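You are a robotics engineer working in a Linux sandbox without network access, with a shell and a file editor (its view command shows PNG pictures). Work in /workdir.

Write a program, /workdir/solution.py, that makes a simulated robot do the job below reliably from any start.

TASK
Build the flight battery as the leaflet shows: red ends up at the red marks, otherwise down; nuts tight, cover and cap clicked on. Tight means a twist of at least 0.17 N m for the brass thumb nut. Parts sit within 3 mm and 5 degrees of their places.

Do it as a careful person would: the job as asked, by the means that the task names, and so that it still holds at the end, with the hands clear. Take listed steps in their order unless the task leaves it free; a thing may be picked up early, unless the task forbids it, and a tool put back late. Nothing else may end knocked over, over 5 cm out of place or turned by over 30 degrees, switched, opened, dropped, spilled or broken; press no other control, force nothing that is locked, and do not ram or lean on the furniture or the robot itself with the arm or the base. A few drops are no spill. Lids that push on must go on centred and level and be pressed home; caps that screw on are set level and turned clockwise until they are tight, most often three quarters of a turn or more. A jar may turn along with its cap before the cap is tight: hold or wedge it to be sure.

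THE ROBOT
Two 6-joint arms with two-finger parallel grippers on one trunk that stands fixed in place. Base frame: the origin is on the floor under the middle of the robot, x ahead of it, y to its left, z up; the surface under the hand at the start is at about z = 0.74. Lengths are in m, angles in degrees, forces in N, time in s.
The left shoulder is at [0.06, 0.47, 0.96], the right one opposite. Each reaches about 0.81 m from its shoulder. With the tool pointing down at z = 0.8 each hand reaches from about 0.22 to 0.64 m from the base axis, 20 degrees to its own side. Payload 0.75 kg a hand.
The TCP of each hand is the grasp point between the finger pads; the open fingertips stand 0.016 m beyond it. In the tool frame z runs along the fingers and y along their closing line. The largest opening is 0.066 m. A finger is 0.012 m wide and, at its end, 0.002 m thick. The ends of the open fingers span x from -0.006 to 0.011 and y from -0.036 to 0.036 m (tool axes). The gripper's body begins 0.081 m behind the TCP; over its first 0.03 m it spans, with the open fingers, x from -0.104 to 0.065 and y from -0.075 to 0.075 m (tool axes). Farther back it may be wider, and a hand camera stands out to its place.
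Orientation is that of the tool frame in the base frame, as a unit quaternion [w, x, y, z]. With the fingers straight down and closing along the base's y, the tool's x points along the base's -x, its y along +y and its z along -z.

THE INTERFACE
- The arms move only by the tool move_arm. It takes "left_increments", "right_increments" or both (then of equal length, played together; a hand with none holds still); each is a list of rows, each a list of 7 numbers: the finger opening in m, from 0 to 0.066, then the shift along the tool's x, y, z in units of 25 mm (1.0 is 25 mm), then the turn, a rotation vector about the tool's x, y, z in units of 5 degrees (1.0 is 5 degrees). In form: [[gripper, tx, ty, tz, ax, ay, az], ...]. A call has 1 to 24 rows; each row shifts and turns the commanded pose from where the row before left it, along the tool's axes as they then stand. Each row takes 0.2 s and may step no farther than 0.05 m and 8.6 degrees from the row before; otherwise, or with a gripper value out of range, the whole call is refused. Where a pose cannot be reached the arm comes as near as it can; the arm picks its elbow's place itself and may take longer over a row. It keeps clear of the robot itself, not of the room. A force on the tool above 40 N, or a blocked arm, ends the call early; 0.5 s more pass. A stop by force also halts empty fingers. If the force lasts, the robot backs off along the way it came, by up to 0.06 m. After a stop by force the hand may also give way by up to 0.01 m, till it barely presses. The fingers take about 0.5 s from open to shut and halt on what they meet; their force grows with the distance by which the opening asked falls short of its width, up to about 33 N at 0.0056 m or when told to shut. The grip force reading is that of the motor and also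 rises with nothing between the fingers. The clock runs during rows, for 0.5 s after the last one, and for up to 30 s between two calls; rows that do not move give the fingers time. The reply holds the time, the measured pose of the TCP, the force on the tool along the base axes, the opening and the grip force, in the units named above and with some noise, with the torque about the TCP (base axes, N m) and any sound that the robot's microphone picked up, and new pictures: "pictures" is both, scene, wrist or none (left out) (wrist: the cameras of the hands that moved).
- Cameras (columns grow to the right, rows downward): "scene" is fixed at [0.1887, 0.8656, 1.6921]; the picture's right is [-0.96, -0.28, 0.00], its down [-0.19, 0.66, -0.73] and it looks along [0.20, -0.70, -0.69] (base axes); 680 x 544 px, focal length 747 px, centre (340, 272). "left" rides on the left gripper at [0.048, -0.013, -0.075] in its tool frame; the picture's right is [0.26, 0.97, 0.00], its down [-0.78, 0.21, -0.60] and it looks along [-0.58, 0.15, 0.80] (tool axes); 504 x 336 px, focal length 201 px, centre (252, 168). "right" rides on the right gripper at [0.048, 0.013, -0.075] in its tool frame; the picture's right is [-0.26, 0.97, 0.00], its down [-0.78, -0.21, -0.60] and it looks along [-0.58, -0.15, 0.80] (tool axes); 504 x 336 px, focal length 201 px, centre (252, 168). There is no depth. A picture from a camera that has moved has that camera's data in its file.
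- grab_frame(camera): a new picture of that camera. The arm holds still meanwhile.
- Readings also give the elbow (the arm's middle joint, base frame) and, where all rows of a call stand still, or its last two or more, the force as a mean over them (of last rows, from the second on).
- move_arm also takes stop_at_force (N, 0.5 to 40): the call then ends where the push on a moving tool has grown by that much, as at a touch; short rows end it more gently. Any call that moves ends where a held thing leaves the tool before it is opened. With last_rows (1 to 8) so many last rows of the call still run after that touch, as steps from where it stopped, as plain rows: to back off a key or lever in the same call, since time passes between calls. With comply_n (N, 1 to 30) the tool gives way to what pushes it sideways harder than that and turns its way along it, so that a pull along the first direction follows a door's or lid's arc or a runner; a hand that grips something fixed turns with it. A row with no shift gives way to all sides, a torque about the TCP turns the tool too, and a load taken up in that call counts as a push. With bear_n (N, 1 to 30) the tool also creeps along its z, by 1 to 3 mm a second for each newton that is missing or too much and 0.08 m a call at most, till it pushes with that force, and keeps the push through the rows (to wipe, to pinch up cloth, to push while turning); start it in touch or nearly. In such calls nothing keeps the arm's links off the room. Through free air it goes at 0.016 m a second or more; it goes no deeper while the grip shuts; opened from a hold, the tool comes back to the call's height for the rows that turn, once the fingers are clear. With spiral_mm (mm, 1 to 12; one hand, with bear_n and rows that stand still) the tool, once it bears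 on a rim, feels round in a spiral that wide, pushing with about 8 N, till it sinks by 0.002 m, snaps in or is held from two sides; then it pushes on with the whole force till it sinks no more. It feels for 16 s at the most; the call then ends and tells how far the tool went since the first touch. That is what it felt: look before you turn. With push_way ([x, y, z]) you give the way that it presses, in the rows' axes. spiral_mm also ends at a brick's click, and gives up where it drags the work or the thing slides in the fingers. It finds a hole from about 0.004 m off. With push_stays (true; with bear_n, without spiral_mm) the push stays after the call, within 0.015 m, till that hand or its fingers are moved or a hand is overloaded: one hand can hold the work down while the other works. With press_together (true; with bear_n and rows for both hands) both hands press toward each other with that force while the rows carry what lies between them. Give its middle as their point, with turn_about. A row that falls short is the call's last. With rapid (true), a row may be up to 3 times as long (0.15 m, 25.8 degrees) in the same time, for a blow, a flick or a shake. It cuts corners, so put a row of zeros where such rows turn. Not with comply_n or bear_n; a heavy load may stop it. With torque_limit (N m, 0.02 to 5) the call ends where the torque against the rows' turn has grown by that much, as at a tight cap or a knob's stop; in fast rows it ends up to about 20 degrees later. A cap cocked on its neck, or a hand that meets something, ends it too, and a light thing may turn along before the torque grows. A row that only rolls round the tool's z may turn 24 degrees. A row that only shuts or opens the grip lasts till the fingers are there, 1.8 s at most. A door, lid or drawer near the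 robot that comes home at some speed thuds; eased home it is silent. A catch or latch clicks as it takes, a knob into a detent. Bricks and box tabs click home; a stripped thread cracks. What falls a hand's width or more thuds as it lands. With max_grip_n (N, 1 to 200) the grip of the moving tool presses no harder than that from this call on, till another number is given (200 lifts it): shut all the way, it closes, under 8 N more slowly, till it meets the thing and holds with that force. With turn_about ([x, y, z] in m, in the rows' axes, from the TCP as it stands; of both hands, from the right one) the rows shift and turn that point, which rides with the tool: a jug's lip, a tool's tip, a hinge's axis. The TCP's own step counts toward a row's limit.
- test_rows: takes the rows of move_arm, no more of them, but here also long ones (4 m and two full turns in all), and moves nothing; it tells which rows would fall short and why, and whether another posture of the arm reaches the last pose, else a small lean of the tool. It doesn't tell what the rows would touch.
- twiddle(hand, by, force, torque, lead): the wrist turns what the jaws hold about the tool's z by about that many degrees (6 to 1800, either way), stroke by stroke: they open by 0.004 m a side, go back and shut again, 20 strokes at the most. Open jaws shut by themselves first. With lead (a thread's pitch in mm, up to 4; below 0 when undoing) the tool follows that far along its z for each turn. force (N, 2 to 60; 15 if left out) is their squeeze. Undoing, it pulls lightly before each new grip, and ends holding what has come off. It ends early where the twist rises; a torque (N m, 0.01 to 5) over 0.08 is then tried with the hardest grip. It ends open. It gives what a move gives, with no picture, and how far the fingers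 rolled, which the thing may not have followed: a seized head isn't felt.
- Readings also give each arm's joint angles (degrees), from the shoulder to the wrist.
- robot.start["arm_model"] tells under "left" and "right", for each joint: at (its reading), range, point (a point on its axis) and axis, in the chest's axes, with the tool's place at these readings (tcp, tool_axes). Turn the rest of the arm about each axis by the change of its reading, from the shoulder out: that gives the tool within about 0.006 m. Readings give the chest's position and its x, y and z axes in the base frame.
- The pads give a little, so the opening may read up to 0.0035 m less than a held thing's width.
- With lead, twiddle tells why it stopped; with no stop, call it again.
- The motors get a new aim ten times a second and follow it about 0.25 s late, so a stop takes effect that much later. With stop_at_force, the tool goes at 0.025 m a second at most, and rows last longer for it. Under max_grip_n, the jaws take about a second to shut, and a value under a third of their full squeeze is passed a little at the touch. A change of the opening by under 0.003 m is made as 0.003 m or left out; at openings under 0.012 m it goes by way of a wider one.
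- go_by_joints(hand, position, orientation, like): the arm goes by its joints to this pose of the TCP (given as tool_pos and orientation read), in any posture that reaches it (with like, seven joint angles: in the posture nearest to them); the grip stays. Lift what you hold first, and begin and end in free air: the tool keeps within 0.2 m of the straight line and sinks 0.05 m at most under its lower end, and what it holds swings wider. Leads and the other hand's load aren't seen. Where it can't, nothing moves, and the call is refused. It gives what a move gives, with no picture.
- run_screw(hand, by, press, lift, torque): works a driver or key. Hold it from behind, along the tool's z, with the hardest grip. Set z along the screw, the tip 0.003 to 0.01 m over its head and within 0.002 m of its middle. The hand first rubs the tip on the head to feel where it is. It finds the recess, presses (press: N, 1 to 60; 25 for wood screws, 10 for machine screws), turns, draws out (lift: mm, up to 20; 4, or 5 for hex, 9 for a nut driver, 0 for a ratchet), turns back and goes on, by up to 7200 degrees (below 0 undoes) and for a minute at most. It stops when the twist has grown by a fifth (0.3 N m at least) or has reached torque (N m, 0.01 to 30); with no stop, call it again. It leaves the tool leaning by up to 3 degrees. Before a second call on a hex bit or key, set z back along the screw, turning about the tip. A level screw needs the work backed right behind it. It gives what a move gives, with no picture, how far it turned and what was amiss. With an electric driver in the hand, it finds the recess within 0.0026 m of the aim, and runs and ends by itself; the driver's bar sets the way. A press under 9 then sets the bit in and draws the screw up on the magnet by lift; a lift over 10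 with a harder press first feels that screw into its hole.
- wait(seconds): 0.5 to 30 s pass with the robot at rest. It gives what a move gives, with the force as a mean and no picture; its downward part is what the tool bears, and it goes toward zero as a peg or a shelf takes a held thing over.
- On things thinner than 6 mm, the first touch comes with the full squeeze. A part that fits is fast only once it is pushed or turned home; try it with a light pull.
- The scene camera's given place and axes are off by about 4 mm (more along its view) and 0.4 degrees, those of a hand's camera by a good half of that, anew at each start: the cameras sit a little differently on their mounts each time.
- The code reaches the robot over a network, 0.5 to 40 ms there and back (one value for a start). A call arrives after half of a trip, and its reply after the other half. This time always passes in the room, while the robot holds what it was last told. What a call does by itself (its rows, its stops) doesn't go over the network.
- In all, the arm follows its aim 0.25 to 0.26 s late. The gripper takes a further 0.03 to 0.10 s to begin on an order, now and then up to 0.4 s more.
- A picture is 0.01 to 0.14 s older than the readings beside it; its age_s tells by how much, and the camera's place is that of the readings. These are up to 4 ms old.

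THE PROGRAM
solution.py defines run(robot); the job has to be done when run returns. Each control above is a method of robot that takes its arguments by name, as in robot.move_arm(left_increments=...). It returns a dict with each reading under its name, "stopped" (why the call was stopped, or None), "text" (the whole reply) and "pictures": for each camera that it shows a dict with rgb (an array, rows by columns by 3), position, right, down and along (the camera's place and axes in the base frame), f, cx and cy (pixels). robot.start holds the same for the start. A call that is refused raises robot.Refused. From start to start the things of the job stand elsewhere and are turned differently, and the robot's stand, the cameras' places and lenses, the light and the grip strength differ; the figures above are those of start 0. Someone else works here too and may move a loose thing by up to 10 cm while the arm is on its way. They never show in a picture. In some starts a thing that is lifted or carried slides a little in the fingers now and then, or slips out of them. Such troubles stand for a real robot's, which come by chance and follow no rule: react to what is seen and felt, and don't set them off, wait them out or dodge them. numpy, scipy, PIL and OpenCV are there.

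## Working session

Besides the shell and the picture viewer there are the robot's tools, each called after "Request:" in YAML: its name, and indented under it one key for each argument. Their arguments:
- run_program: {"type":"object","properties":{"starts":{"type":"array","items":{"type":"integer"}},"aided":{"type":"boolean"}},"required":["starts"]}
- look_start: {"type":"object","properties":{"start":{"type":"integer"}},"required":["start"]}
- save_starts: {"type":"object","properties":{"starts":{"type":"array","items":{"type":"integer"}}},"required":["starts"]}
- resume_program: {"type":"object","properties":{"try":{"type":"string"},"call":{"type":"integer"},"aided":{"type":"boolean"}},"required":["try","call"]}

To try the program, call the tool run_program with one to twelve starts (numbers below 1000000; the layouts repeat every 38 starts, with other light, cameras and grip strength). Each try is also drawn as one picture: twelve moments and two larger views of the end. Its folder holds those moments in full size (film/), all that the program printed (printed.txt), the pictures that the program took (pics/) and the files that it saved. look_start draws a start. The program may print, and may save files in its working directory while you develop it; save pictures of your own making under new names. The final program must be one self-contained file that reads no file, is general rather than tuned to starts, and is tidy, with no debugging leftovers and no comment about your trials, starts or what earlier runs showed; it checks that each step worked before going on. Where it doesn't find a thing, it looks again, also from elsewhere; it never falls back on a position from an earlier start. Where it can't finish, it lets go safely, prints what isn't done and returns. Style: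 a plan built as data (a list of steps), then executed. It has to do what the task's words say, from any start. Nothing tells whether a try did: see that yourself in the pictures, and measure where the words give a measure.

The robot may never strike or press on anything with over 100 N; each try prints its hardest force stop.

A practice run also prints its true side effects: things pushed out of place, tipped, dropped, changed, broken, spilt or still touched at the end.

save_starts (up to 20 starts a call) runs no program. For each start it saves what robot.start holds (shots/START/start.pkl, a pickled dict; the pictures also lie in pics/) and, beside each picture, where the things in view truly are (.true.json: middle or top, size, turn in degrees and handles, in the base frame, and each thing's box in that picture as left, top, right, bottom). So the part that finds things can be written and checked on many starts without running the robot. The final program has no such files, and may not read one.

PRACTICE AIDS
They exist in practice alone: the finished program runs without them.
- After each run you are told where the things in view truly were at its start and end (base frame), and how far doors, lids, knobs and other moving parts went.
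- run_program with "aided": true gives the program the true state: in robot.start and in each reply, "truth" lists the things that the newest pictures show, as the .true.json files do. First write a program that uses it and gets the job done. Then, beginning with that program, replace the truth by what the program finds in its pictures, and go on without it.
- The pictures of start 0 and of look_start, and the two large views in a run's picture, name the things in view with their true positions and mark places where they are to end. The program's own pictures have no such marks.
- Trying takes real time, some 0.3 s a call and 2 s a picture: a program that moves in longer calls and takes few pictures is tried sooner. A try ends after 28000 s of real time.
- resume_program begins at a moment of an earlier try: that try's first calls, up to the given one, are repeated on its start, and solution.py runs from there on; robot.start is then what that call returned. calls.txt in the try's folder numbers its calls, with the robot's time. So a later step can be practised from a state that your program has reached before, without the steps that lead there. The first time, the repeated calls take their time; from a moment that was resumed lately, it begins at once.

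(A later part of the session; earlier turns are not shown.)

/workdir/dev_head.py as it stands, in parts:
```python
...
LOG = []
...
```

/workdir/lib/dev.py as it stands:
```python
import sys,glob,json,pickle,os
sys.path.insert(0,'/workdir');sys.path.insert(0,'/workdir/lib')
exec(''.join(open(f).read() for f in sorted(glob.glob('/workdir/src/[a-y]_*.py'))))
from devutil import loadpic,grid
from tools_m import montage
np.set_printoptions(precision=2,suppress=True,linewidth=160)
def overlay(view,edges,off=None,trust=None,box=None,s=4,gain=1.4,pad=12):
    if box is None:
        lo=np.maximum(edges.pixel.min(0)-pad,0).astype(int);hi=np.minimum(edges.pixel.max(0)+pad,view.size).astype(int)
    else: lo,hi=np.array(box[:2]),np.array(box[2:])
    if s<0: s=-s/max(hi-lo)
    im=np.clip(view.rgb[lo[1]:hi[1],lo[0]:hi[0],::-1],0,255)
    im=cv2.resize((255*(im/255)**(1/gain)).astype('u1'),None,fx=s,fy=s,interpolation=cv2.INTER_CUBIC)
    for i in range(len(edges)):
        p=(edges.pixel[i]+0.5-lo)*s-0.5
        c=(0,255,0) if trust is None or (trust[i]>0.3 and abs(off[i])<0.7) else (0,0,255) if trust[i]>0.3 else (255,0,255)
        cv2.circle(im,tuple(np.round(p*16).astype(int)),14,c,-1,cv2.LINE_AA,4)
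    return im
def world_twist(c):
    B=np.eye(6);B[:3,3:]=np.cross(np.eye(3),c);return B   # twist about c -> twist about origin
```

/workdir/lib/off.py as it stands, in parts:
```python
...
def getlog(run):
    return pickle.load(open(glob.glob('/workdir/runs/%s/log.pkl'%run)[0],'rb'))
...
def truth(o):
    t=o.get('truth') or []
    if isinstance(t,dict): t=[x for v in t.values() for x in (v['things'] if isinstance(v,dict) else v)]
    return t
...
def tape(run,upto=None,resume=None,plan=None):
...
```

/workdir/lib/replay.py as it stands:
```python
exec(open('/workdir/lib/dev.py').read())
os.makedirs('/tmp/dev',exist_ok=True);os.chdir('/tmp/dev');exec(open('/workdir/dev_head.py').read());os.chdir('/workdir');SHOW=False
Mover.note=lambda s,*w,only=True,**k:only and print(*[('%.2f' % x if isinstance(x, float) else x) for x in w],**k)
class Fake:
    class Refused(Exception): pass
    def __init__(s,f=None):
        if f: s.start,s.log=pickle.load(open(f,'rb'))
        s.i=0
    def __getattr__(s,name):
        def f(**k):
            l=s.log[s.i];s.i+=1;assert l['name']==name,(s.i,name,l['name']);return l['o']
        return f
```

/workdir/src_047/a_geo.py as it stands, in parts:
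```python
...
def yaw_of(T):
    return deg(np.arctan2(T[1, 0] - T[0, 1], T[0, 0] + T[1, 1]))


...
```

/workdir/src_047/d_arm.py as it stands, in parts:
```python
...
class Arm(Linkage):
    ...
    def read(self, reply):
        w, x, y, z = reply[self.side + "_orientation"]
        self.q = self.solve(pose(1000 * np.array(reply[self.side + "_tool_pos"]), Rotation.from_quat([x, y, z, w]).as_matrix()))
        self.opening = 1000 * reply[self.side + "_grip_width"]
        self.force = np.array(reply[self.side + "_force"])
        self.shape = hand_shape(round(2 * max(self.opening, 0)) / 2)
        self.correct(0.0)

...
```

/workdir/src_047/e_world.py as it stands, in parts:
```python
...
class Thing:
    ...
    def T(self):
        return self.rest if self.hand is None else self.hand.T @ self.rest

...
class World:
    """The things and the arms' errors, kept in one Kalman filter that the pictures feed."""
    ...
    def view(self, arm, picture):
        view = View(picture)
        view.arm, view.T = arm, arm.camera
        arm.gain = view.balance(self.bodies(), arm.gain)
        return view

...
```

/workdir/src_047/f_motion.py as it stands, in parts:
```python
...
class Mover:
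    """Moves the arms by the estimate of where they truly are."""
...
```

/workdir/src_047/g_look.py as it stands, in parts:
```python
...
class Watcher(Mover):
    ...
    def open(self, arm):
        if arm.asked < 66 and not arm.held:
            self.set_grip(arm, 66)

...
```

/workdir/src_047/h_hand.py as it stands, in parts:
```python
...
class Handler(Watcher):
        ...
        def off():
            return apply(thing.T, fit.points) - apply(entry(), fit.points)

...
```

Request:
run_program:
  starts: [49,60,53,27,57,54,62,76,77,78,79,80]
  aided: true

```text
start 49: the program ran to its end; ended at 1591 s after 901 calls; force stops 0; side effects: none; picture: runs/047_start49/film.png
truly, at the start (base frame, m): round cell middle [0.394, 0.271, 0.781], turned 88.0 degrees; round cell middle [0.444, 0.269, 0.781], turned 88.0 degrees; round cell middle [0.392, 0.221, 0.781], turned 88.0 degrees; round cell middle [0.442, 0.219, 0.781], turned 88.0 degrees; round cell middle [0.39, 0.171, 0.781], turned 88.0 degrees; round cell middle [0.44, 0.169, 0.781], turned 88.0 degrees; round cell middle [0.389, 0.121, 0.781], turned 88.0 degrees; round cell middle [0.439, 0.119, 0.781], turned 88.0 degrees; link frame middle [0.591, 0.26, 0.748], turned -121.0 degrees; copper link middle [0.433, -0.123, 0.746], turned -124.0 degrees; copper link middle [0.457, -0.229, 0.746], turned -56.0 degrees; copper link middle [0.367, -0.247, 0.746], turned -107.0 degrees; copper link middle [0.41, -0.294, 0.746], turned -79.0 degrees; balance board middle [0.566, -0.264, 0.756], turned -90.0 degrees; brass thumb nut middle [0.427, -0.34, 0.747], turned -87.0 degrees; brass thumb nut middle [0.735, -0.342, 0.747], turned -102.0 degrees
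truly, at the end (base frame, m): battery cover middle [0.575, -0.031, 0.822], turned -89.0 degrees; connector cap middle [0.576, -0.031, 0.87], turned -20.0 degrees; thumb nut middle [0.47, -0.478, 0.749], turned -90.0 degrees; thumb nut middle [0.528, -0.478, 0.749], turned -90.0 degrees; thumb nut middle [0.47, -0.535, 0.749], turned -90.0 degrees; thumb nut middle [0.528, -0.535, 0.749], turned -90.0 degrees; stub aerial middle [0.59, -0.475, 0.761], turned -90.0 degrees; nose camera middle [0.586, -0.535, 0.752], turned -90.0 degrees; motor arm middle [0.47, -0.642, 0.754], turned -90.0 degrees; small battery middle [0.655, -0.505, 0.753], turned -90.0 degrees; scrap tray middle [0.655, 0.525, 0.754], turned -90.0 degrees; battery base middle [0.575, -0.031, 0.799], turned -90.0 degrees; motor arm middle [0.528, -0.642, 0.754], turned -90.0 degrees
901 86

start 60: the program ran to its end; ended at 1622 s after 921 calls; force stops 0; side effects: none; picture: runs/047_start60/film.png
truly, at the start (base frame, m): round cell middle [0.443, 0.199, 0.781], turned 60.0 degrees; round cell middle [0.486, 0.174, 0.781], turned 60.0 degrees; round cell middle [0.418, 0.156, 0.781], turned 60.0 degrees; round cell middle [0.461, 0.131, 0.781], turned 60.0 degrees; round cell middle [0.392, 0.113, 0.781], turned 60.0 degrees; round cell middle [0.436, 0.088, 0.781], turned 60.0 degrees; round cell middle [0.367, 0.07, 0.781], turned 60.0 degrees; round cell middle [0.411, 0.045, 0.781], turned 60.0 degrees; link frame middle [0.644, 0.211, 0.748], turned -87.0 degrees; copper link middle [0.422, -0.19, 0.746], turned -102.0 degrees; copper link middle [0.445, -0.24, 0.746], turned -83.0 degrees; copper link middle [0.421, -0.287, 0.746], turned -108.0 degrees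; copper link middle [0.474, -0.328, 0.746], turned -93.0 degrees; balance board middle [0.558, -0.25, 0.756], turned -98.0 degrees; brass thumb nut middle [0.582, -0.416, 0.747], turned -68.0 degrees; brass thumb nut middle [0.627, -0.414, 0.747], turned -94.0 degrees
truly, at the end (base frame, m): battery cover middle [0.575, -0.03, 0.822], turned -90.0 degrees; connector cap middle [0.576, -0.03, 0.87], turned 10.0 degrees; thumb nut middle [0.47, -0.478, 0.749], turned -90.0 degrees; cell holder middle [0.427, 0.122, 0.751], turned -120.0 degrees; thumb nut middle [0.528, -0.478, 0.749], turned -90.0 degrees; thumb nut middle [0.47, -0.535, 0.749], turned -90.0 degrees; thumb nut middle [0.528, -0.535, 0.749], turned -90.0 degrees; stub aerial middle [0.59, -0.475, 0.761], turned -90.0 degrees; nose camera middle [0.587, -0.535, 0.752], turned -90.0 degrees; motor arm middle [0.47, -0.641, 0.754], turned -90.0 degrees; small battery middle [0.655, -0.505, 0.753], turned -90.0 degrees; battery base middle [0.575, -0.03, 0.799], turned -90.0 degrees; motor arm middle [0.528, -0.641, 0.754], turned -90.0 degrees
copper link 4: the link is not where it was
right thumb nut: the nut slipped out of the fingers
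921 92

start 53: the program ran to its end; ended at 1677 s after 926 calls; force stops 0; side effects: none; picture: runs/047_start53/film.png
truly, at the start (base frame, m): round cell middle [0.368, 0.235, 0.781], turned 99.0 degrees; round cell middle [0.417, 0.243, 0.781], turned 99.0 degrees; round cell middle [0.375, 0.186, 0.781], turned 99.0 degrees; round cell middle [0.424, 0.193, 0.781], turned 99.0 degrees; round cell middle [0.383, 0.136, 0.781], turned 99.0 degrees; round cell middle [0.432, 0.144, 0.781], turned 99.0 degrees; round cell middle [0.39, 0.087, 0.781], turned 99.0 degrees; round cell middle [0.44, 0.094, 0.781], turned 99.0 degrees; link frame middle [0.584, 0.258, 0.748], turned -124.0 degrees; copper link middle [0.472, -0.097, 0.746], turned -68.0 degrees; copper link middle [0.42, -0.183, 0.746], turned -69.0 degrees; copper link middle [0.343, -0.179, 0.746], turned -60.0 degrees; copper link middle [0.389, -0.262, 0.746], turned -116.0 degrees; balance board middle [0.55, -0.251, 0.756], turned -95.0 degrees; brass thumb nut middle [0.567, -0.419, 0.747], turned -104.0 degrees; brass thumb nut middle [0.547, -0.366, 0.747], turned -91.0 degrees
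truly, at the end (base frame, m): battery cover middle [0.575, -0.03, 0.822], turned -90.0 degrees; connector cap middle [0.575, -0.031, 0.87], turned -122.0 degrees; cell holder middle [0.404, 0.165, 0.751], turned -81.0 degrees; thumb nut middle [0.47, -0.478, 0.749], turned -90.0 degrees; thumb nut middle [0.528, -0.478, 0.749], turned -90.0 degrees; thumb nut middle [0.47, -0.535, 0.749], turned -90.0 degrees; thumb nut middle [0.528, -0.535, 0.749], turned -90.0 degrees; stub aerial middle [0.59, -0.475, 0.761], turned -90.0 degrees; nose camera middle [0.586, -0.535, 0.752], turned -90.0 degrees; motor arm middle [0.47, -0.642, 0.754], turned -90.0 degrees; small battery middle [0.655, -0.505, 0.753], turned -90.0 degrees; battery base middle [0.575, -0.03, 0.799], turned -90.0 degrees; scrap tray middle [0.655, 0.525, 0.754], turned -90.0 degrees
926 95

start 27: the program ran to its end; ended at 2103 s after 915 calls; force stops 0; side effects: none; picture: runs/047_start27/film.png
truly, at the start (base frame, m): round cell middle [0.339, 0.189, 0.781], turned 116.0 degrees; round cell middle [0.384, 0.212, 0.781], turned 116.0 degrees; round cell middle [0.361, 0.145, 0.781], turned 116.0 degrees; round cell middle [0.406, 0.167, 0.781], turned 116.0 degrees; round cell middle [0.384, 0.1, 0.781], turned 116.0 degrees; round cell middle [0.428, 0.122, 0.781], turned 116.0 degrees; round cell middle [0.406, 0.055, 0.781], turned 116.0 degrees; round cell middle [0.45, 0.077, 0.781], turned 116.0 degrees; link frame middle [0.611, 0.221, 0.748], turned -79.0 degrees; copper link middle [0.423, -0.177, 0.746], turned -97.0 degrees; copper link middle [0.393, -0.235, 0.746], turned -59.0 degrees; copper link middle [0.471, -0.287, 0.746], turned -114.0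 degrees; copper link middle [0.372, -0.326, 0.746], turned -116.0 degrees; balance board middle [0.552, -0.242, 0.756], turned -94.0 degrees; brass thumb nut middle [0.55, -0.41, 0.747], turned -110.0 degrees; brass thumb nut middle [0.605, -0.409, 0.747], turned -67.0 degrees
truly, at the end (base frame, m): round cell middle [0.339, 0.189, 0.781], turned 116.0 degrees; round cell middle [0.384, 0.212, 0.781], turned 116.0 degrees; round cell middle [0.588, -0.043, 0.786], turned 18.0 degrees; round cell middle [0.406, 0.167, 0.781], turned 116.0 degrees; round cell middle [0.563, -0.068, 0.786], turned 18.0 degrees; round cell middle [0.428, 0.122, 0.781], turned 116.0 degrees; round cell middle [0.588, -0.067, 0.786], turned 34.0 degrees; link frame middle [0.611, 0.221, 0.748], turned -79.0 degrees; copper link middle [0.423, -0.177, 0.746], turned -97.0 degrees; copper link middle [0.393, -0.235, 0.746], turned -59.0 degrees; copper link middle [0.471, -0.287, 0.746], turned -114.0 degrees; copper link middle [0.372, -0.326, 0.746], turned -116.0 degrees; balance board middle [0.552, -0.242, 0.756], turned -94.0 degrees; brass thumb nut middle [0.55, -0.41, 0.747], turned -110.0 degrees; brass thumb nut middle [0.605, -0.409, 0.747], turned -67.0 degrees; battery cover middle [0.648, -0.258, 0.78], turned -83.0 degrees
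cell 1: no cell is found
cell 4: no cell, red up is found
cell 4: no cell, red up is found
cell 4: no cell, red up is found
cell 4: no cell, red up is found
cell 4: no cell, red up is found
cell 4: no cell, red up is found
NOT DONE from cell 4
915 171

start 57: the program ran to its end; ended at 1688 s after 959 calls; force stops 0; side effects: none; picture: runs/047_start57/film.png
truly, at the start (base frame, m): round cell middle [0.428, 0.281, 0.781], turned 68.0 degrees; round cell middle [0.474, 0.262, 0.781], turned 68.0 degrees; round cell middle [0.409, 0.235, 0.781], turned 68.0 degrees; round cell middle [0.455, 0.216, 0.781], turned 68.0 degrees; round cell middle [0.39, 0.189, 0.781], turned 68.0 degrees; round cell middle [0.436, 0.17, 0.781], turned 68.0 degrees; round cell middle [0.371, 0.142, 0.781], turned 68.0 degrees; round cell middle [0.417, 0.124, 0.781], turned 68.0 degrees; link frame middle [0.591, 0.203, 0.748], turned -118.0 degrees; copper link middle [0.43, -0.068, 0.746], turned -115.0 degrees; copper link middle [0.468, -0.157, 0.746], turned -95.0 degrees; copper link middle [0.378, -0.209, 0.746], turned -103.0 degrees; copper link middle [0.365, -0.292, 0.746], turned -71.0 degrees; balance board middle [0.557, -0.244, 0.756], turned -91.0 degrees; brass thumb nut middle [0.498, -0.387, 0.747], turned -64.0 degrees; brass thumb nut middle [0.717, -0.291, 0.747], turned -53.0 degrees
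truly, at the end (base frame, m): battery cover middle [0.575, -0.03, 0.822], turned -90.0 degrees; connector cap middle [0.575, -0.029, 0.87], turned 54.0 degrees; cell holder middle [0.422, 0.202, 0.751], turned -112.0 degrees; thumb nut middle [0.47, -0.478, 0.749], turned -90.0 degrees; thumb nut middle [0.528, -0.478, 0.749], turned -90.0 degrees; thumb nut middle [0.47, -0.535, 0.749], turned -90.0 degrees; thumb nut middle [0.528, -0.535, 0.749], turned -90.0 degrees; stub aerial middle [0.59, -0.475, 0.761], turned -90.0 degrees; nose camera middle [0.587, -0.535, 0.752], turned -90.0 degrees; motor arm middle [0.47, -0.641, 0.754], turned -90.0 degrees; small battery middle [0.655, -0.505, 0.753], turned -90.0 degrees; battery base middle [0.575, -0.03, 0.799], turned -90.0 degrees; scrap tray middle [0.655, 0.525, 0.754], turned -90.0 degrees
959 87

start 54: the program ran to its end; ended at 1938 s after 886 calls; force stops 0; side effects: none; picture: runs/047_start54/film.png
truly, at the start (base frame, m): round cell middle [0.491, 0.267, 0.781], turned 104.0 degrees; round cell middle [0.54, 0.279, 0.781], turned 104.0 degrees; round cell middle [0.503, 0.218, 0.781], turned 104.0 degrees; round cell middle [0.552, 0.23, 0.781], turned 104.0 degrees; round cell middle [0.515, 0.17, 0.781], turned 104.0 degrees; round cell middle [0.564, 0.181, 0.781], turned 104.0 degrees; round cell middle [0.527, 0.121, 0.781], turned 104.0 degrees; round cell middle [0.575, 0.133, 0.781], turned 104.0 degrees; link frame middle [0.661, 0.205, 0.748], turned -87.0 degrees; copper link middle [0.498, -0.16, 0.746], turned -117.0 degrees; copper link middle [0.413, -0.142, 0.746], turned -77.0 degrees; copper link middle [0.469, -0.258, 0.746], turned -61.0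 degrees; copper link middle [0.373, -0.328, 0.746], turned -119.0 degrees; balance board middle [0.586, -0.256, 0.756], turned -90.0 degrees; brass thumb nut middle [0.531, -0.322, 0.747], turned -102.0 degrees; brass thumb nut middle [0.589, -0.382, 0.747], turned -101.0 degrees
truly, at the end (base frame, m): round cell middle [0.491, 0.267, 0.781], turned 104.0 degrees; round cell middle [0.54, 0.279, 0.781], turned 104.0 degrees; round cell middle [0.588, -0.043, 0.786], turned 161.0 degrees; round cell middle [0.563, -0.042, 0.786], turned -6.0 degrees; round cell middle [0.515, 0.17, 0.781], turned 104.0 degrees; round cell middle [0.563, -0.068, 0.786], turned 30.0 degrees; round cell middle [0.587, -0.067, 0.786], turned 31.0 degrees; round cell middle [0.575, 0.133, 0.781], turned 104.0 degrees; link frame middle [0.661, 0.205, 0.748], turned -87.0 degrees; copper link middle [0.498, -0.16, 0.746], turned -117.0 degrees; copper link middle [0.413, -0.142, 0.746], turned -77.0 degrees; copper link middle [0.469, -0.258, 0.746], turned -61.0 degrees; copper link middle [0.373, -0.328, 0.746], turned -119.0 degrees; balance board middle [0.586, -0.256, 0.756], turned -90.0 degrees; brass thumb nut middle [0.531, -0.322, 0.747], turned -102.0 degrees; brass thumb nut middle [0.589, -0.382, 0.747], turned -101.0 degrees
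cell 5: no cell, red up is found
cell 5: no cell, red up is found
cell 5: no cell, red up is found
cell 5: no cell, red up is found
cell 5: no cell, red up is found
cell 5: no cell, red up is found
NOT DONE from cell 5
886 182

start 62: the program ran to its end; ended at 1633 s after 941 calls; force stops 0; side effects: none; picture: runs/047_start62/film.png
truly, at the start (base frame, m): round cell middle [0.413, 0.251, 0.781], turned 101.0 degrees; round cell middle [0.462, 0.261, 0.781], turned 101.0 degrees; round cell middle [0.422, 0.202, 0.781], turned 101.0 degrees; round cell middle [0.471, 0.212, 0.781], turned 101.0 degrees; round cell middle [0.432, 0.153, 0.781], turned 101.0 degrees; round cell middle [0.481, 0.163, 0.781], turned 101.0 degrees; round cell middle [0.442, 0.104, 0.781], turned 101.0 degrees; round cell middle [0.491, 0.114, 0.781], turned 101.0 degrees; link frame middle [0.605, 0.258, 0.748], turned -73.0 degrees; copper link middle [0.461, -0.173, 0.746], turned -101.0 degrees; copper link middle [0.416, -0.22, 0.746], turned -103.0 degrees; copper link middle [0.481, -0.275, 0.746], turned -78.0 degrees; copper link middle [0.394, -0.33, 0.746], turned -98.0 degrees; balance board middle [0.557, -0.265, 0.756], turned -90.0 degrees; brass thumb nut middle [0.554, -0.377, 0.747], turned -66.0 degrees; brass thumb nut middle [0.627, -0.403, 0.747], turned -89.0 degrees
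truly, at the end (base frame, m): battery cover middle [0.575, -0.031, 0.822], turned -90.0 degrees; connector cap middle [0.575, -0.031, 0.869], turned -44.0 degrees; cell holder middle [0.452, 0.182, 0.751], turned -79.0 degrees; thumb nut middle [0.47, -0.478, 0.749], turned -90.0 degrees; thumb nut middle [0.528, -0.478, 0.749], turned -90.0 degrees; thumb nut middle [0.47, -0.535, 0.749], turned -90.0 degrees; thumb nut middle [0.528, -0.535, 0.749], turned -90.0 degrees; stub aerial middle [0.59, -0.475, 0.761], turned -90.0 degrees; nose camera middle [0.586, -0.535, 0.752], turned -90.0 degrees; motor arm middle [0.47, -0.642, 0.754], turned -90.0 degrees; small battery middle [0.655, -0.505, 0.753], turned -90.0 degrees; battery base middle [0.575, -0.031, 0.799], turned -90.0 degrees; scrap tray middle [0.655, 0.525, 0.754], turned -90.0 degrees
941 91

start 76: the program ran to its end; ended at 1645 s after 926 calls; force stops 0; side effects: none; picture: runs/047_start76/film.png
truly, at the start (base frame, m): round cell middle [0.47, 0.285, 0.781], turned 112.0 degrees; round cell middle [0.517, 0.304, 0.781], turned 112.0 degrees; round cell middle [0.489, 0.239, 0.781], turned 112.0 degrees; round cell middle [0.536, 0.257, 0.781], turned 112.0 degrees; round cell middle [0.508, 0.192, 0.781], turned 112.0 degrees; round cell middle [0.554, 0.211, 0.781], turned 112.0 degrees; round cell middle [0.527, 0.146, 0.781], turned 112.0 degrees; round cell middle [0.573, 0.165, 0.781], turned 112.0 degrees; link frame middle [0.654, 0.259, 0.748], turned -97.0 degrees; copper link middle [0.441, -0.114, 0.746], turned -103.0 degrees; copper link middle [0.456, -0.213, 0.746], turned -78.0 degrees; copper link middle [0.357, -0.18, 0.746], turned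 -128.0 degrees; copper link middle [0.404, -0.354, 0.746], turned -99.0 degrees; balance board middle [0.557, -0.256, 0.756], turned -85.0 degrees; brass thumb nut middle [0.487, -0.383, 0.747], turned -71.0 degrees; brass thumb nut middle [0.612, -0.416, 0.747], turned -109.0 degrees
truly, at the end (base frame, m): battery cover middle [0.575, -0.031, 0.822], turned -90.0 degrees; connector cap middle [0.575, -0.03, 0.869], turned -71.0 degrees; thumb nut middle [0.47, -0.478, 0.749], turned -90.0 degrees; cell holder middle [0.522, 0.225, 0.751], turned -68.0 degrees; thumb nut middle [0.47, -0.535, 0.749], turned -90.0 degrees; thumb nut middle [0.528, -0.478, 0.749], turned -90.0 degrees; thumb nut middle [0.528, -0.535, 0.749], turned -90.0 degrees; stub aerial middle [0.59, -0.475, 0.761], turned -90.0 degrees; nose camera middle [0.586, -0.535, 0.752], turned -90.0 degrees; motor arm middle [0.47, -0.642, 0.754], turned -90.0 degrees; small battery middle [0.655, -0.505, 0.753], turned -90.0 degrees; battery base middle [0.575, -0.031, 0.799], turned -90.0 degrees
cover: the cover slipped out of the fingers
926 93

start 77: the program ran to its end; ended at 1211 s after 524 calls; force stops 0; side effects: none; picture: runs/047_start77/film.png
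truly, at the start (base frame, m): round cell middle [0.399, 0.282, 0.781], turned 128.0 degrees; round cell middle [0.438, 0.313, 0.781], turned 128.0 degrees; round cell middle [0.43, 0.243, 0.781], turned 128.0 degrees; round cell middle [0.469, 0.274, 0.781], turned 128.0 degrees; round cell middle [0.461, 0.203, 0.781], turned 128.0 degrees; round cell middle [0.5, 0.234, 0.781], turned 128.0 degrees; round cell middle [0.492, 0.164, 0.781], turned 128.0 degrees; round cell middle [0.531, 0.195, 0.781], turned 128.0 degrees; link frame middle [0.639, 0.231, 0.748], turned -79.0 degrees; copper link middle [0.476, -0.161, 0.746], turned -74.0 degrees; copper link middle [0.364, -0.182, 0.746], turned -118.0 degrees; copper link middle [0.452, -0.233, 0.746], turned -65.0 degrees; copper link middle [0.397, -0.318, 0.746], turned -87.0 degrees; balance board middle [0.551, -0.258, 0.756], turned -92.0 degrees; brass thumb nut middle [0.738, -0.355, 0.747], turned -52.0 degrees; battery cover middle [0.632, -0.241, 0.78], turned -91.0 degrees
truly, at the end (base frame, m): round cell middle [0.399, 0.282, 0.781], turned 128.0 degrees; round cell middle [0.438, 0.313, 0.781], turned 128.0 degrees; round cell middle [0.43, 0.243, 0.781], turned 128.0 degrees; round cell middle [0.469, 0.274, 0.781], turned 128.0 degrees; round cell middle [0.461, 0.203, 0.781], turned 128.0 degrees; round cell middle [0.5, 0.234, 0.781], turned 128.0 degrees; link frame middle [0.639, 0.231, 0.748], turned -79.0 degrees; copper link middle [0.476, -0.161, 0.746], turned -74.0 degrees; copper link middle [0.364, -0.182, 0.746], turned -118.0 degrees; copper link middle [0.452, -0.233, 0.746], turned -65.0 degrees; copper link middle [0.397, -0.318, 0.746], turned -87.0 degrees; balance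 board middle [0.551, -0.258, 0.756], turned -92.0 degrees; brass thumb nut middle [0.542, -0.418, 0.747], turned -93.0 degrees; brass thumb nut middle [0.738, -0.355, 0.747], turned -52.0 degrees; battery cover middle [0.632, -0.241, 0.78], turned -91.0 degrees; connector cap middle [0.634, -0.41, 0.747], turned -106.0 degrees
cell 1: no cell is found
cell 1: no cell is found
cell 1: no cell is found
cell 1: no cell is found
cell 1: no cell is found
cell 1: no cell is found
NOT DONE from cell 1
524 100

start 78: the program ran to its end; ended at 1043 s after 760 calls; force stops 0; side effects: none; picture: runs/047_start78/film.png
truly, at the start (base frame, m): round cell middle [0.403, 0.189, 0.781], turned 65.0 degrees; round cell middle [0.449, 0.168, 0.781], turned 65.0 degrees; round cell middle [0.382, 0.144, 0.781], turned 65.0 degrees; round cell middle [0.428, 0.123, 0.781], turned 65.0 degrees; round cell middle [0.361, 0.098, 0.781], turned 65.0 degrees; round cell middle [0.407, 0.077, 0.781], turned 65.0 degrees; round cell middle [0.34, 0.053, 0.781], turned 65.0 degrees; round cell middle [0.386, 0.032, 0.781], turned 65.0 degrees; link frame middle [0.559, 0.229, 0.748], turned -72.0 degrees; copper link middle [0.407, -0.064, 0.746], turned -61.0 degrees; copper link middle [0.457, -0.132, 0.746], turned -71.0 degrees; copper link middle [0.431, -0.231, 0.746], turned -69.0 degrees; copper link middle [0.467, -0.279, 0.746], turned -74.0 degrees; balance board middle [0.559, -0.25, 0.756], turned -94.0 degrees; brass thumb nut middle [0.474, -0.384, 0.747], turned -99.0 degrees; brass thumb nut middle [0.541, -0.4, 0.747], turned -98.0 degrees
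truly, at the end (base frame, m): round cell middle [0.562, -0.044, 0.786], turned 174.0 degrees; round cell middle [0.562, -0.069, 0.786], turned 161.0 degrees; round cell middle [0.562, 0.007, 0.786], turned -160.0 degrees; round cell middle [0.562, -0.018, 0.786], turned 163.0 degrees; round cell middle [0.588, 0.007, 0.786], turned 164.0 degrees; link frame middle [0.575, -0.031, 0.829], turned -90.0 degrees; copper link middle [0.574, -0.019, 0.83], turned -90.0 degrees; copper link middle [0.574, 0.006, 0.83], turned -90.0 degrees; copper link middle [0.576, -0.044, 0.833], turned -90.0 degrees; copper link middle [0.574, -0.069, 0.83], turned -90.0 degrees; balance board middle [0.572, -0.031, 0.855], turned -90.0 degrees; brass thumb nut middle [0.474, -0.384, 0.747], turned -99.0 degrees; brass thumb nut middle [0.541, -0.4, 0.747], turned -98.0 degrees; battery cover middle [0.645, -0.236, 0.78], turned -83.0 degrees; connector cap middle [0.742, -0.385, 0.747], turned -97.0 degrees; battery base middle [0.574, -0.031, 0.799], turned -90.0 degrees
balance board: the board does not sit in its place
balance board: the board does not sit in its place
balance board: the board does not sit in its place
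balance board: the board does not sit in its place
balance board: the board does not sit in its place
balance board: the board does not sit in its place
NOT DONE from balance board
760 110

start 79: the program ran to its end; ended at 1642 s after 923 calls; force stops 0; side effects: none; picture: runs/047_start79/film.png
truly, at the start (base frame, m): round cell middle [0.39, 0.272, 0.781], turned 102.0 degrees; round cell middle [0.439, 0.282, 0.781], turned 102.0 degrees; round cell middle [0.4, 0.223, 0.781], turned 102.0 degrees; round cell middle [0.449, 0.233, 0.781], turned 102.0 degrees; round cell middle [0.41, 0.174, 0.781], turned 102.0 degrees; round cell middle [0.459, 0.184, 0.781], turned 102.0 degrees; round cell middle [0.421, 0.125, 0.781], turned 102.0 degrees; round cell middle [0.47, 0.135, 0.781], turned 102.0 degrees; link frame middle [0.603, 0.269, 0.748], turned -104.0 degrees; copper link middle [0.36, -0.084, 0.746], turned -98.0 degrees; copper link middle [0.383, -0.145, 0.746], turned -103.0 degrees; copper link middle [0.485, -0.185, 0.746], turned -74.0 degrees; copper link middle [0.487, -0.312, 0.746], turned -112.0 degrees; balance board middle [0.571, -0.257, 0.756], turned -88.0 degrees; brass thumb nut middle [0.422, -0.295, 0.747], turned -75.0 degrees; brass thumb nut middle [0.542, -0.415, 0.747], turned -119.0 degrees
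truly, at the end (base frame, m): battery cover middle [0.575, -0.03, 0.822], turned -90.0 degrees; connector cap middle [0.575, -0.03, 0.87], turned -4.0 degrees; cell holder middle [0.43, 0.204, 0.751], turned -78.0 degrees; thumb nut middle [0.47, -0.478, 0.749], turned -90.0 degrees; thumb nut middle [0.528, -0.478, 0.749], turned -90.0 degrees; thumb nut middle [0.47, -0.535, 0.749], turned -90.0 degrees; thumb nut middle [0.528, -0.535, 0.749], turned -90.0 degrees; stub aerial middle [0.59, -0.475, 0.761], turned -90.0 degrees; nose camera middle [0.587, -0.535, 0.752], turned -90.0 degrees; motor arm middle [0.47, -0.641, 0.754], turned -90.0 degrees; small battery middle [0.655, -0.505, 0.753], turned -90.0 degrees; battery base middle [0.575, -0.03, 0.799], turned -90.0 degrees; scrap tray middle [0.655, 0.525, 0.754], turned -90.0 degrees; motor arm middle [0.528, -0.641, 0.754], turned -90.0 degrees
923 93

start 80: the program ran to its end; ended at 1595 s after 936 calls; force stops 0; side effects: none; picture: runs/047_start80/film.png
truly, at the start (base frame, m): round cell middle [0.424, 0.241, 0.781], turned 61.0 degrees; round cell middle [0.468, 0.217, 0.781], turned 61.0 degrees; round cell middle [0.4, 0.197, 0.781], turned 61.0 degrees; round cell middle [0.444, 0.173, 0.781], turned 61.0 degrees; round cell middle [0.376, 0.153, 0.781], turned 61.0 degrees; round cell middle [0.42, 0.13, 0.781], turned 61.0 degrees; round cell middle [0.352, 0.11, 0.781], turned 61.0 degrees; round cell middle [0.396, 0.086, 0.781], turned 61.0 degrees; link frame middle [0.635, 0.26, 0.748], turned -91.0 degrees; copper link middle [0.425, -0.078, 0.746], turned -95.0 degrees; copper link middle [0.384, -0.121, 0.746], turned -61.0 degrees; copper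 link middle [0.455, -0.222, 0.746], turned -103.0 degrees; copper link middle [0.381, -0.33, 0.746], turned -59.0 degrees; balance board middle [0.548, -0.242, 0.756], turned -91.0 degrees; brass thumb nut middle [0.467, -0.383, 0.747], turned -100.0 degrees; brass thumb nut middle [0.616, -0.375, 0.747], turned -90.0 degrees
truly, at the end (base frame, m): battery cover middle [0.575, -0.031, 0.822], turned -90.0 degrees; connector cap middle [0.575, -0.03, 0.87], turned -60.0 degrees; cell holder middle [0.41, 0.163, 0.751], turned -119.0 degrees; thumb nut middle [0.47, -0.478, 0.749], turned -90.0 degrees; thumb nut middle [0.528, -0.478, 0.749], turned -90.0 degrees; thumb nut middle [0.47, -0.535, 0.749], turned -90.0 degrees; thumb nut middle [0.528, -0.535, 0.749], turned -90.0 degrees; stub aerial middle [0.59, -0.475, 0.761], turned -90.0 degrees; nose camera middle [0.586, -0.535, 0.752], turned -90.0 degrees; motor arm middle [0.47, -0.642, 0.754], turned -90.0 degrees; small battery middle [0.655, -0.505, 0.753], turned -90.0 degrees; battery base middle [0.575, -0.031, 0.799], turned -90.0 degrees
936 92
```

```bash
cd /workdir && for s in 77 54 27; do echo == $s; grep -n -m40 -E "ends|cell|look" runs/047_start$s/notes.txt | cut -c1-150 | head -44; done; diff src_045/e_world.py src/e_world.py
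```

```text
== 77
1:11 look left [570. 240. 900.] 138 ['cell', 'cover', 'board', 'link', 'nut', 'cap']
2:14 look right [ 570. -300.  900.] 129 ['cell', 'board', 'link', 'nut', 'cap']
3:16 look left [390.   0. 900.] 132 ['cell', 'board', 'link', 'nut', 'cap']
4:20 look right [ 390. -240.  900.] 120 ['cell', 'nut', 'cap']
5:22 look left [345. 300. 860.] 88 ['cell', 'nut', 'cap']
6:24 look right [ 435. -300.  900.] 121 ['cell', 'cap']
7:26 look right [ 345. -120.  900.] 115 ['cell', 'cap']
8:30 look left [615. 300. 900.] 97 ['cell', 'cap']
9:33 look right [ 660. -360.  900.] 74 ['cell']
19:49 look left [390.   0. 900.] 135 ['cell']
20:53 look right [ 435. -240.  900.] 123 ['cell']
21:56 look left [570. 240. 900.] 119 ['cell']
22:58 look left [345. 180. 900.] 108 ['cell']
23:60 look right [ 615. -360.  900.] 84 ['cell']
24:62 look right [ 345. -180.  900.] 116 ['cell']
25:66 look left [660. 240. 860.] 85 ['cell']
26:68 look right [ 435. -300.  900.] 117 ['cell']
27:70 look right [ 570. -120.  900.] 87 ['cell']
28:74 look left [525. 180. 900.] 90 ['cell']
29:77 look right [ 660. -360.  900.] 71 ['cell']
30:79 look left [390. -60. 900.] 116 ['cell']
31:81 look left [525. 300. 900.] 97 ['cell']
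32:83 look left [615.  60. 900.] 70 ['cell']
33:88 look right [ 480. -300.  900.] 100 ['cell']
34:90 look left [345. 240. 900.] 87 ['cell']
35:93 look left [660. 300. 900.] 77 ['cell']
36:95 look right [ 390. -120.  900.] 120 ['cell']
37:97 look right [ 660. -360.  900.] 56 ['cell']
38:99 look right [ 345. -240.  900.] 115 ['cell']
39:102 look right [ 570. -120.  900.] 61 ['cell']
40:107 look left [480.  60. 860.] 100 ['cell']
41:110 look left [570. 300. 900.] 103 ['cell']
42:112 look right [ 480. -360.  900.] 87 ['cell']
43:114 look right [ 705. -300.  900.] 12 ['cell']
44:116 look left [345. 120. 900.] 110 ['cell']
45:116 TROUBLE cell 1 no cell is found
46:129 look left [390.   0. 900.] 135 ['cell']
47:133 look right [ 435. -240.  900.] 126 ['cell']
48:136 look left [570. 240. 900.] 120 ['cell']
49:138 look left [345. 180. 900.] 108 ['cell']
== 54
1:13 look right [ 390. -240.  900.] 129 ['rack', 'cell', 'nut', 'cap']
2:16 look left [570. 240. 900.] 128 ['rack', 'cell', 'nut', 'cap']
3:18 look left [390. 120. 900.] 126 ['cell', 'nut', 'cap']
4:21 look right [ 525. -360.  900.] 118 ['cell', 'cap']
5:23 look right [ 435. -120.  860.] 112 ['cell', 'cap']
6:26 look left [525. 240. 900.] 97 ['cell', 'cap']
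7:28 look left [345. 180. 900.] 119 ['cell', 'cap']
8:30 look right [ 390. -300.  900.] 119 ['cell', 'cap']
9:32 look right [ 660. -360.  900.] 68 ['cell']
19:42 ends 231 0 41
20:42 cell 0.63
21:42 ends 188 0 51
22:42 cell, red down 0.08
23:42 ends 270 252 0
24:42 cell, red up 0.93
25:42 ends 223 0 115
26:42 cell, red down 0.83
27:42 ends 341 0 124
28:42 cell, red down None
29:42 ends 294 0 153
30:42 cell, red down 0.48
31:42 ends 326 0 220
32:42 cell, red down None
33:42 ends 161 124 0
34:42 cell, red up None
35:47 look right [ 390. -240.  900.] 130 ['cell']
36:49 look left [390.  60. 900.] 123 ['cell']
37:51 look left [570. 240. 900.] 113 ['cell']
38:53 look right [ 525. -360.  900.] 118 ['cell']
39:55 look left [345. 180. 900.] 118 ['cell']
40:57 look right [ 435. -180.  900.] 117 ['cell']
41:60 look left [660. 240. 860.] 75 ['cell']
42:63 look right [ 480. -360.  900.] 103 ['cell']
43:65 look right [345. -60. 900.] 102 ['cell']
44:67 look right [ 660. -360.  900.] 69 ['cell']
45:70 look left [480. 240. 900.] 93 ['cell']
46:72 look right [ 570. -120.  900.] 87 ['cell']
47:76 look left [615. 180. 860.] 85 ['cell']
48:78 look right [ 390. -240.  900.] 112 ['cell']
49:80 look left [345. 120. 900.] 116 ['cell']
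== 27
1:13 look right [390. -60. 900.] 136 ['rack', 'cell', 'cover', 'board', 'frame', 'link', 'nut', 'cap']
2:15 look right [ 525. -300.  900.] 131 ['rack', 'cell', 'cover', 'frame', 'link', 'cap']
3:17 look left [525. 240. 900.] 128 ['rack', 'cell', 'cover', 'link', 'cap']
4:19 look left [390. 180. 900.] 123 ['cell', 'cover', 'link', 'cap']
5:21 look right [ 345. -240.  900.] 114 ['cell', 'cover', 'cap']
6:24 look right [ 570. -240.  900.] 126 ['cell']
16:41 look right [ 390. -240.  900.] 131 ['cell']
17:43 look left [525. 240. 900.] 126 ['cell']
18:45 look right [ 525. -360.  900.] 120 ['cell']
19:47 look right [ 435. -120.  900.] 118 ['cell']
20:50 look left [435. 240. 900.] 123 ['cell']
21:52 look left [660. 240. 860.] 80 ['cell']
22:54 look right [345. -60. 900.] 106 ['cell']
23:57 look left [525. 180. 900.] 108 ['cell']
24:59 look left [345. 180. 900.] 94 ['cell']
25:61 look right [ 480. -360.  900.] 96 ['cell']
26:63 look right [615. -60. 900.] 47 ['cell']
27:65 look right [ 660. -360.  900.] 66 ['cell']
28:68 look left [615. 300. 900.] 92 ['cell']
29:70 look right [ 345. -240.  860.] 106 ['cell']
30:72 look left [570. 120. 900.] 107 ['cell']
31:78 look right [435. -60. 900.] 110 ['cell']
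32:81 look right [ 525. -240.  900.] 123 ['cell']
33:84 look left [615. 300. 900.] 95 ['cell']
34:87 look left [345. 240. 900.] 102 ['cell']
35:89 look left [615. 120. 860.] 64 ['cell']
36:93 look right [ 660. -420.  900.] 59 ['cell']
37:96 look right [ 345. -360.  900.] 93 ['cell']
38:99 look right [ 570. -120.  900.] 90 ['cell']
39:101 look right [390. -60. 900.] 126 ['cell']
40:104 look left [480. 240. 900.] 115 ['cell']
41:106 look left [660. 240. 860.] 75 ['cell']
42:106 TROUBLE cell 1 no cell is found
43:110 ends 209 0 0
44:110 cell 0.61
45:110 ends 190 0 0
46:110 cell 0.61
47:110 ends 251 242 0
48:110 cell, red up 0.95
49:110 ends 214 0 121
109a110,125
>     def match(self, view, body, S, start=None):
>         """Fits a body to a picture. Gives the share of its edges that show, the doubt that is left, and that fit."""
>         others = self.bodies(body)
>         starts = [view.search(body, others, S)[1], body.T] if start is None else [start]
>         probes = [Body(body.kind, body.shape, T) for T in starts]
>         return max(((*view.refine(probe, others, body.T, S), probe) for probe in probes), key=lambda fit: fit[0] or 0)
> 
>     def mind_cover(self, view):
>         """Forgets the loose cover, which the hands have to pass, if a picture shows that it has been moved."""
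>         for cover in self.of("cover"):
>             near = 60 < norm(cover.T[:2, 3] - self.base.T[:2, 3]) and norm(cover.T[:3, 3] - view.eye) < 430
>             if near and not cover.hand and view.bare(cover, self.bodies(cover)) > 0.55:
>                 if (self.match(view, cover, self.relative(view, cover)[1])[0] or 1) < 0.48:
>                     print("COVER FORGOTTEN", len(LOG))  # dev
>                     self.forget(cover)
> 
117,119c133
<         probe, others = Body(body.kind, body.shape, body.T), self.bodies(body)
<         probe.T = view.search(probe, others, S)[1] if start is None else start
<         share, after = view.refine(probe, others, body.T, S)
---
>         share, after, probe = self.match(view, body, S, start)
```

```bash
cd /workdir && cat > t14.py <<'EOF'
exec(open('/workdir/lib/off.py').read())
run,upto=sys.argv[1],int(sys.argv[2])
_s=World.sight
def sight(self,view,body,*a,**k):
    before=body.T
    r=_s(self,view,body,*a,**k)
    if body.kind in('rack',): print(len(LOG),view.arm.side,body.kind,r,view.share and round(view.share,2),'surp',round(view.surprise,1),before[:3,3].round(1),round(yaw_of(before),1),'->',body.T[:3,3].round(1),round(yaw_of(body.T),1))
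    return r
World.sight=sight
Mover.note=lambda *a,**k:None
B=tape(run,upto)
start,L=getlog(run)
for o in [start]+[l['o'] for l in L[:upto]]:
    t=[t for t in truth(o) if 'holder' in t['name']]
    if t: print(t[0]['centre'],t[0]['yaw']); break
EOF
for r in "77 48" "54 46" "27 40"; do set -- $r; echo == $1; OMP_NUM_THREADS=1 python3 t14.py 047_start$1 $2; done
```

```text
== 77
11 left rack True 0.68 surp 2.4 [493.9 201.6 740. ] 38.7 -> [493.8 200.2 740.1] 38.7
16 left rack False 0.37 surp 0.3 [495.  202.7 740.1] 38.8 -> [495.  202.7 740.1] 38.8
37 left rack False 0.58 surp 1.6 [494.7 202.9 740.1] 38.8 -> [494.7 202.9 740.1] 38.8
39 left rack False 0.57 surp 0.1 [494.7 202.9 740.1] 38.8 -> [494.7 202.9 740.1] 38.8
41 left rack False 0.48 surp 0.2 [494.7 202.9 740.1] 38.8 -> [494.7 202.9 740.1] 38.8
43 left rack False 0.58 surp 0.4 [494.7 202.9 740.1] 38.8 -> [494.7 202.9 740.1] 38.8
45 left rack False 0.5 surp 0.4 [494.7 202.9 740.1] 38.8 -> [494.7 202.9 740.1] 38.8
end at 48
== 54
18 left rack True 0.69 surp 0.0 [543.8 149.6 740. ] 13.5 -> [544.  149.3 740. ] 13.4
23 right rack False 0.63 surp 1.7 [543.7 148.4 740. ] 13.3 -> [543.7 148.4 740. ] 13.3
28 left rack False 0.65 surp 0.3 [543.7 148.4 740. ] 13.3 -> [543.7 148.4 740. ] 13.3
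36 left rack False 0.57 surp 2.4 [543.5 148.  740. ] 13.3 -> [543.5 148.  740. ] 13.3
38 left rack False 0.59 surp 2.5 [543.5 148.  740. ] 13.3 -> [543.5 148.  740. ] 13.3
40 left rack False 0.51 surp 0.5 [543.5 148.  740. ] 13.3 -> [543.5 148.  740. ] 13.3
42 left rack True 0.63 surp 0.3 [543.5 148.  740. ] 13.3 -> [543.3 148.2 740. ] 13.4
44 left rack False 0.41 surp 0.7 [543.3 148.2 740. ] 13.4 -> [543.3 148.2 740. ] 13.4
end at 46
== 27
19 left rack True 0.67 surp 0.2 [420.4  94.5 740. ] 26.4 -> [420.7  93.7 740. ] 26.3
30 left rack False 0.59 surp 4.0 [420.4  92.9 740. ] 26.3 -> [420.4  92.9 740. ] 26.3
32 left rack False 0.59 surp 0.7 [420.4  92.9 740. ] 26.3 -> [420.4  92.9 740. ] 26.3
34 left rack False 0.46 surp 1.1 [420.4  92.9 740. ] 26.3 -> [420.4  92.9 740. ] 26.3
36 left rack False 0.58 surp 0.8 [420.4  92.9 740. ] 26.3 -> [420.4  92.9 740. ] 26.3
38 left rack False 0.45 surp 0.4 [420.4  92.9 740. ] 26.3 -> [420.4  92.9 740. ] 26.3
end at 40
```

```bash
cd /workdir && cat lib/pics.py; OMP_NUM_THREADS=1 python3 lib/pics.py 047_start77 0 2 1.3 11 37; grep -h "cell holder" -A0 runs/047_start77/printed.txt | head -2
```

```text
import sys
exec(open('/workdir/lib/dev.py').read())
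run, first, cols, scale = sys.argv[1], int(sys.argv[2]), int(sys.argv[3]), float(sys.argv[4])
start, L = pickle.load(open(glob.glob('/workdir/runs/%s*/log.pkl' % (run if '_' in run else run + '_start'))[0], 'rb'))
ims = []
for n in sys.argv[5:]:
    n, *box = n.split(':')
    o = L[int(n) - first - 1]['o']
    for k, p in o['pictures'].items():
        im = np.array(p['rgb'])[..., ::-1]
        im = (255 * (im / 255) ** .75).astype('u1')
        if k != 'scene': im = im[::-1, ::-1]
        if box: x0, y0, x1, y1 = map(int, box[0].split(',')); im = im[y0:y1, x0:x1]
        im = cv2.resize(im, None, fx=scale, fy=scale, interpolation=cv2.INTER_CUBIC)
        cv2.putText(im, n + k, (4, 14), 0, .5, (0, 255, 255)); ims.append(im)
montage(ims, cols, '/workdir/v/m.png')
```

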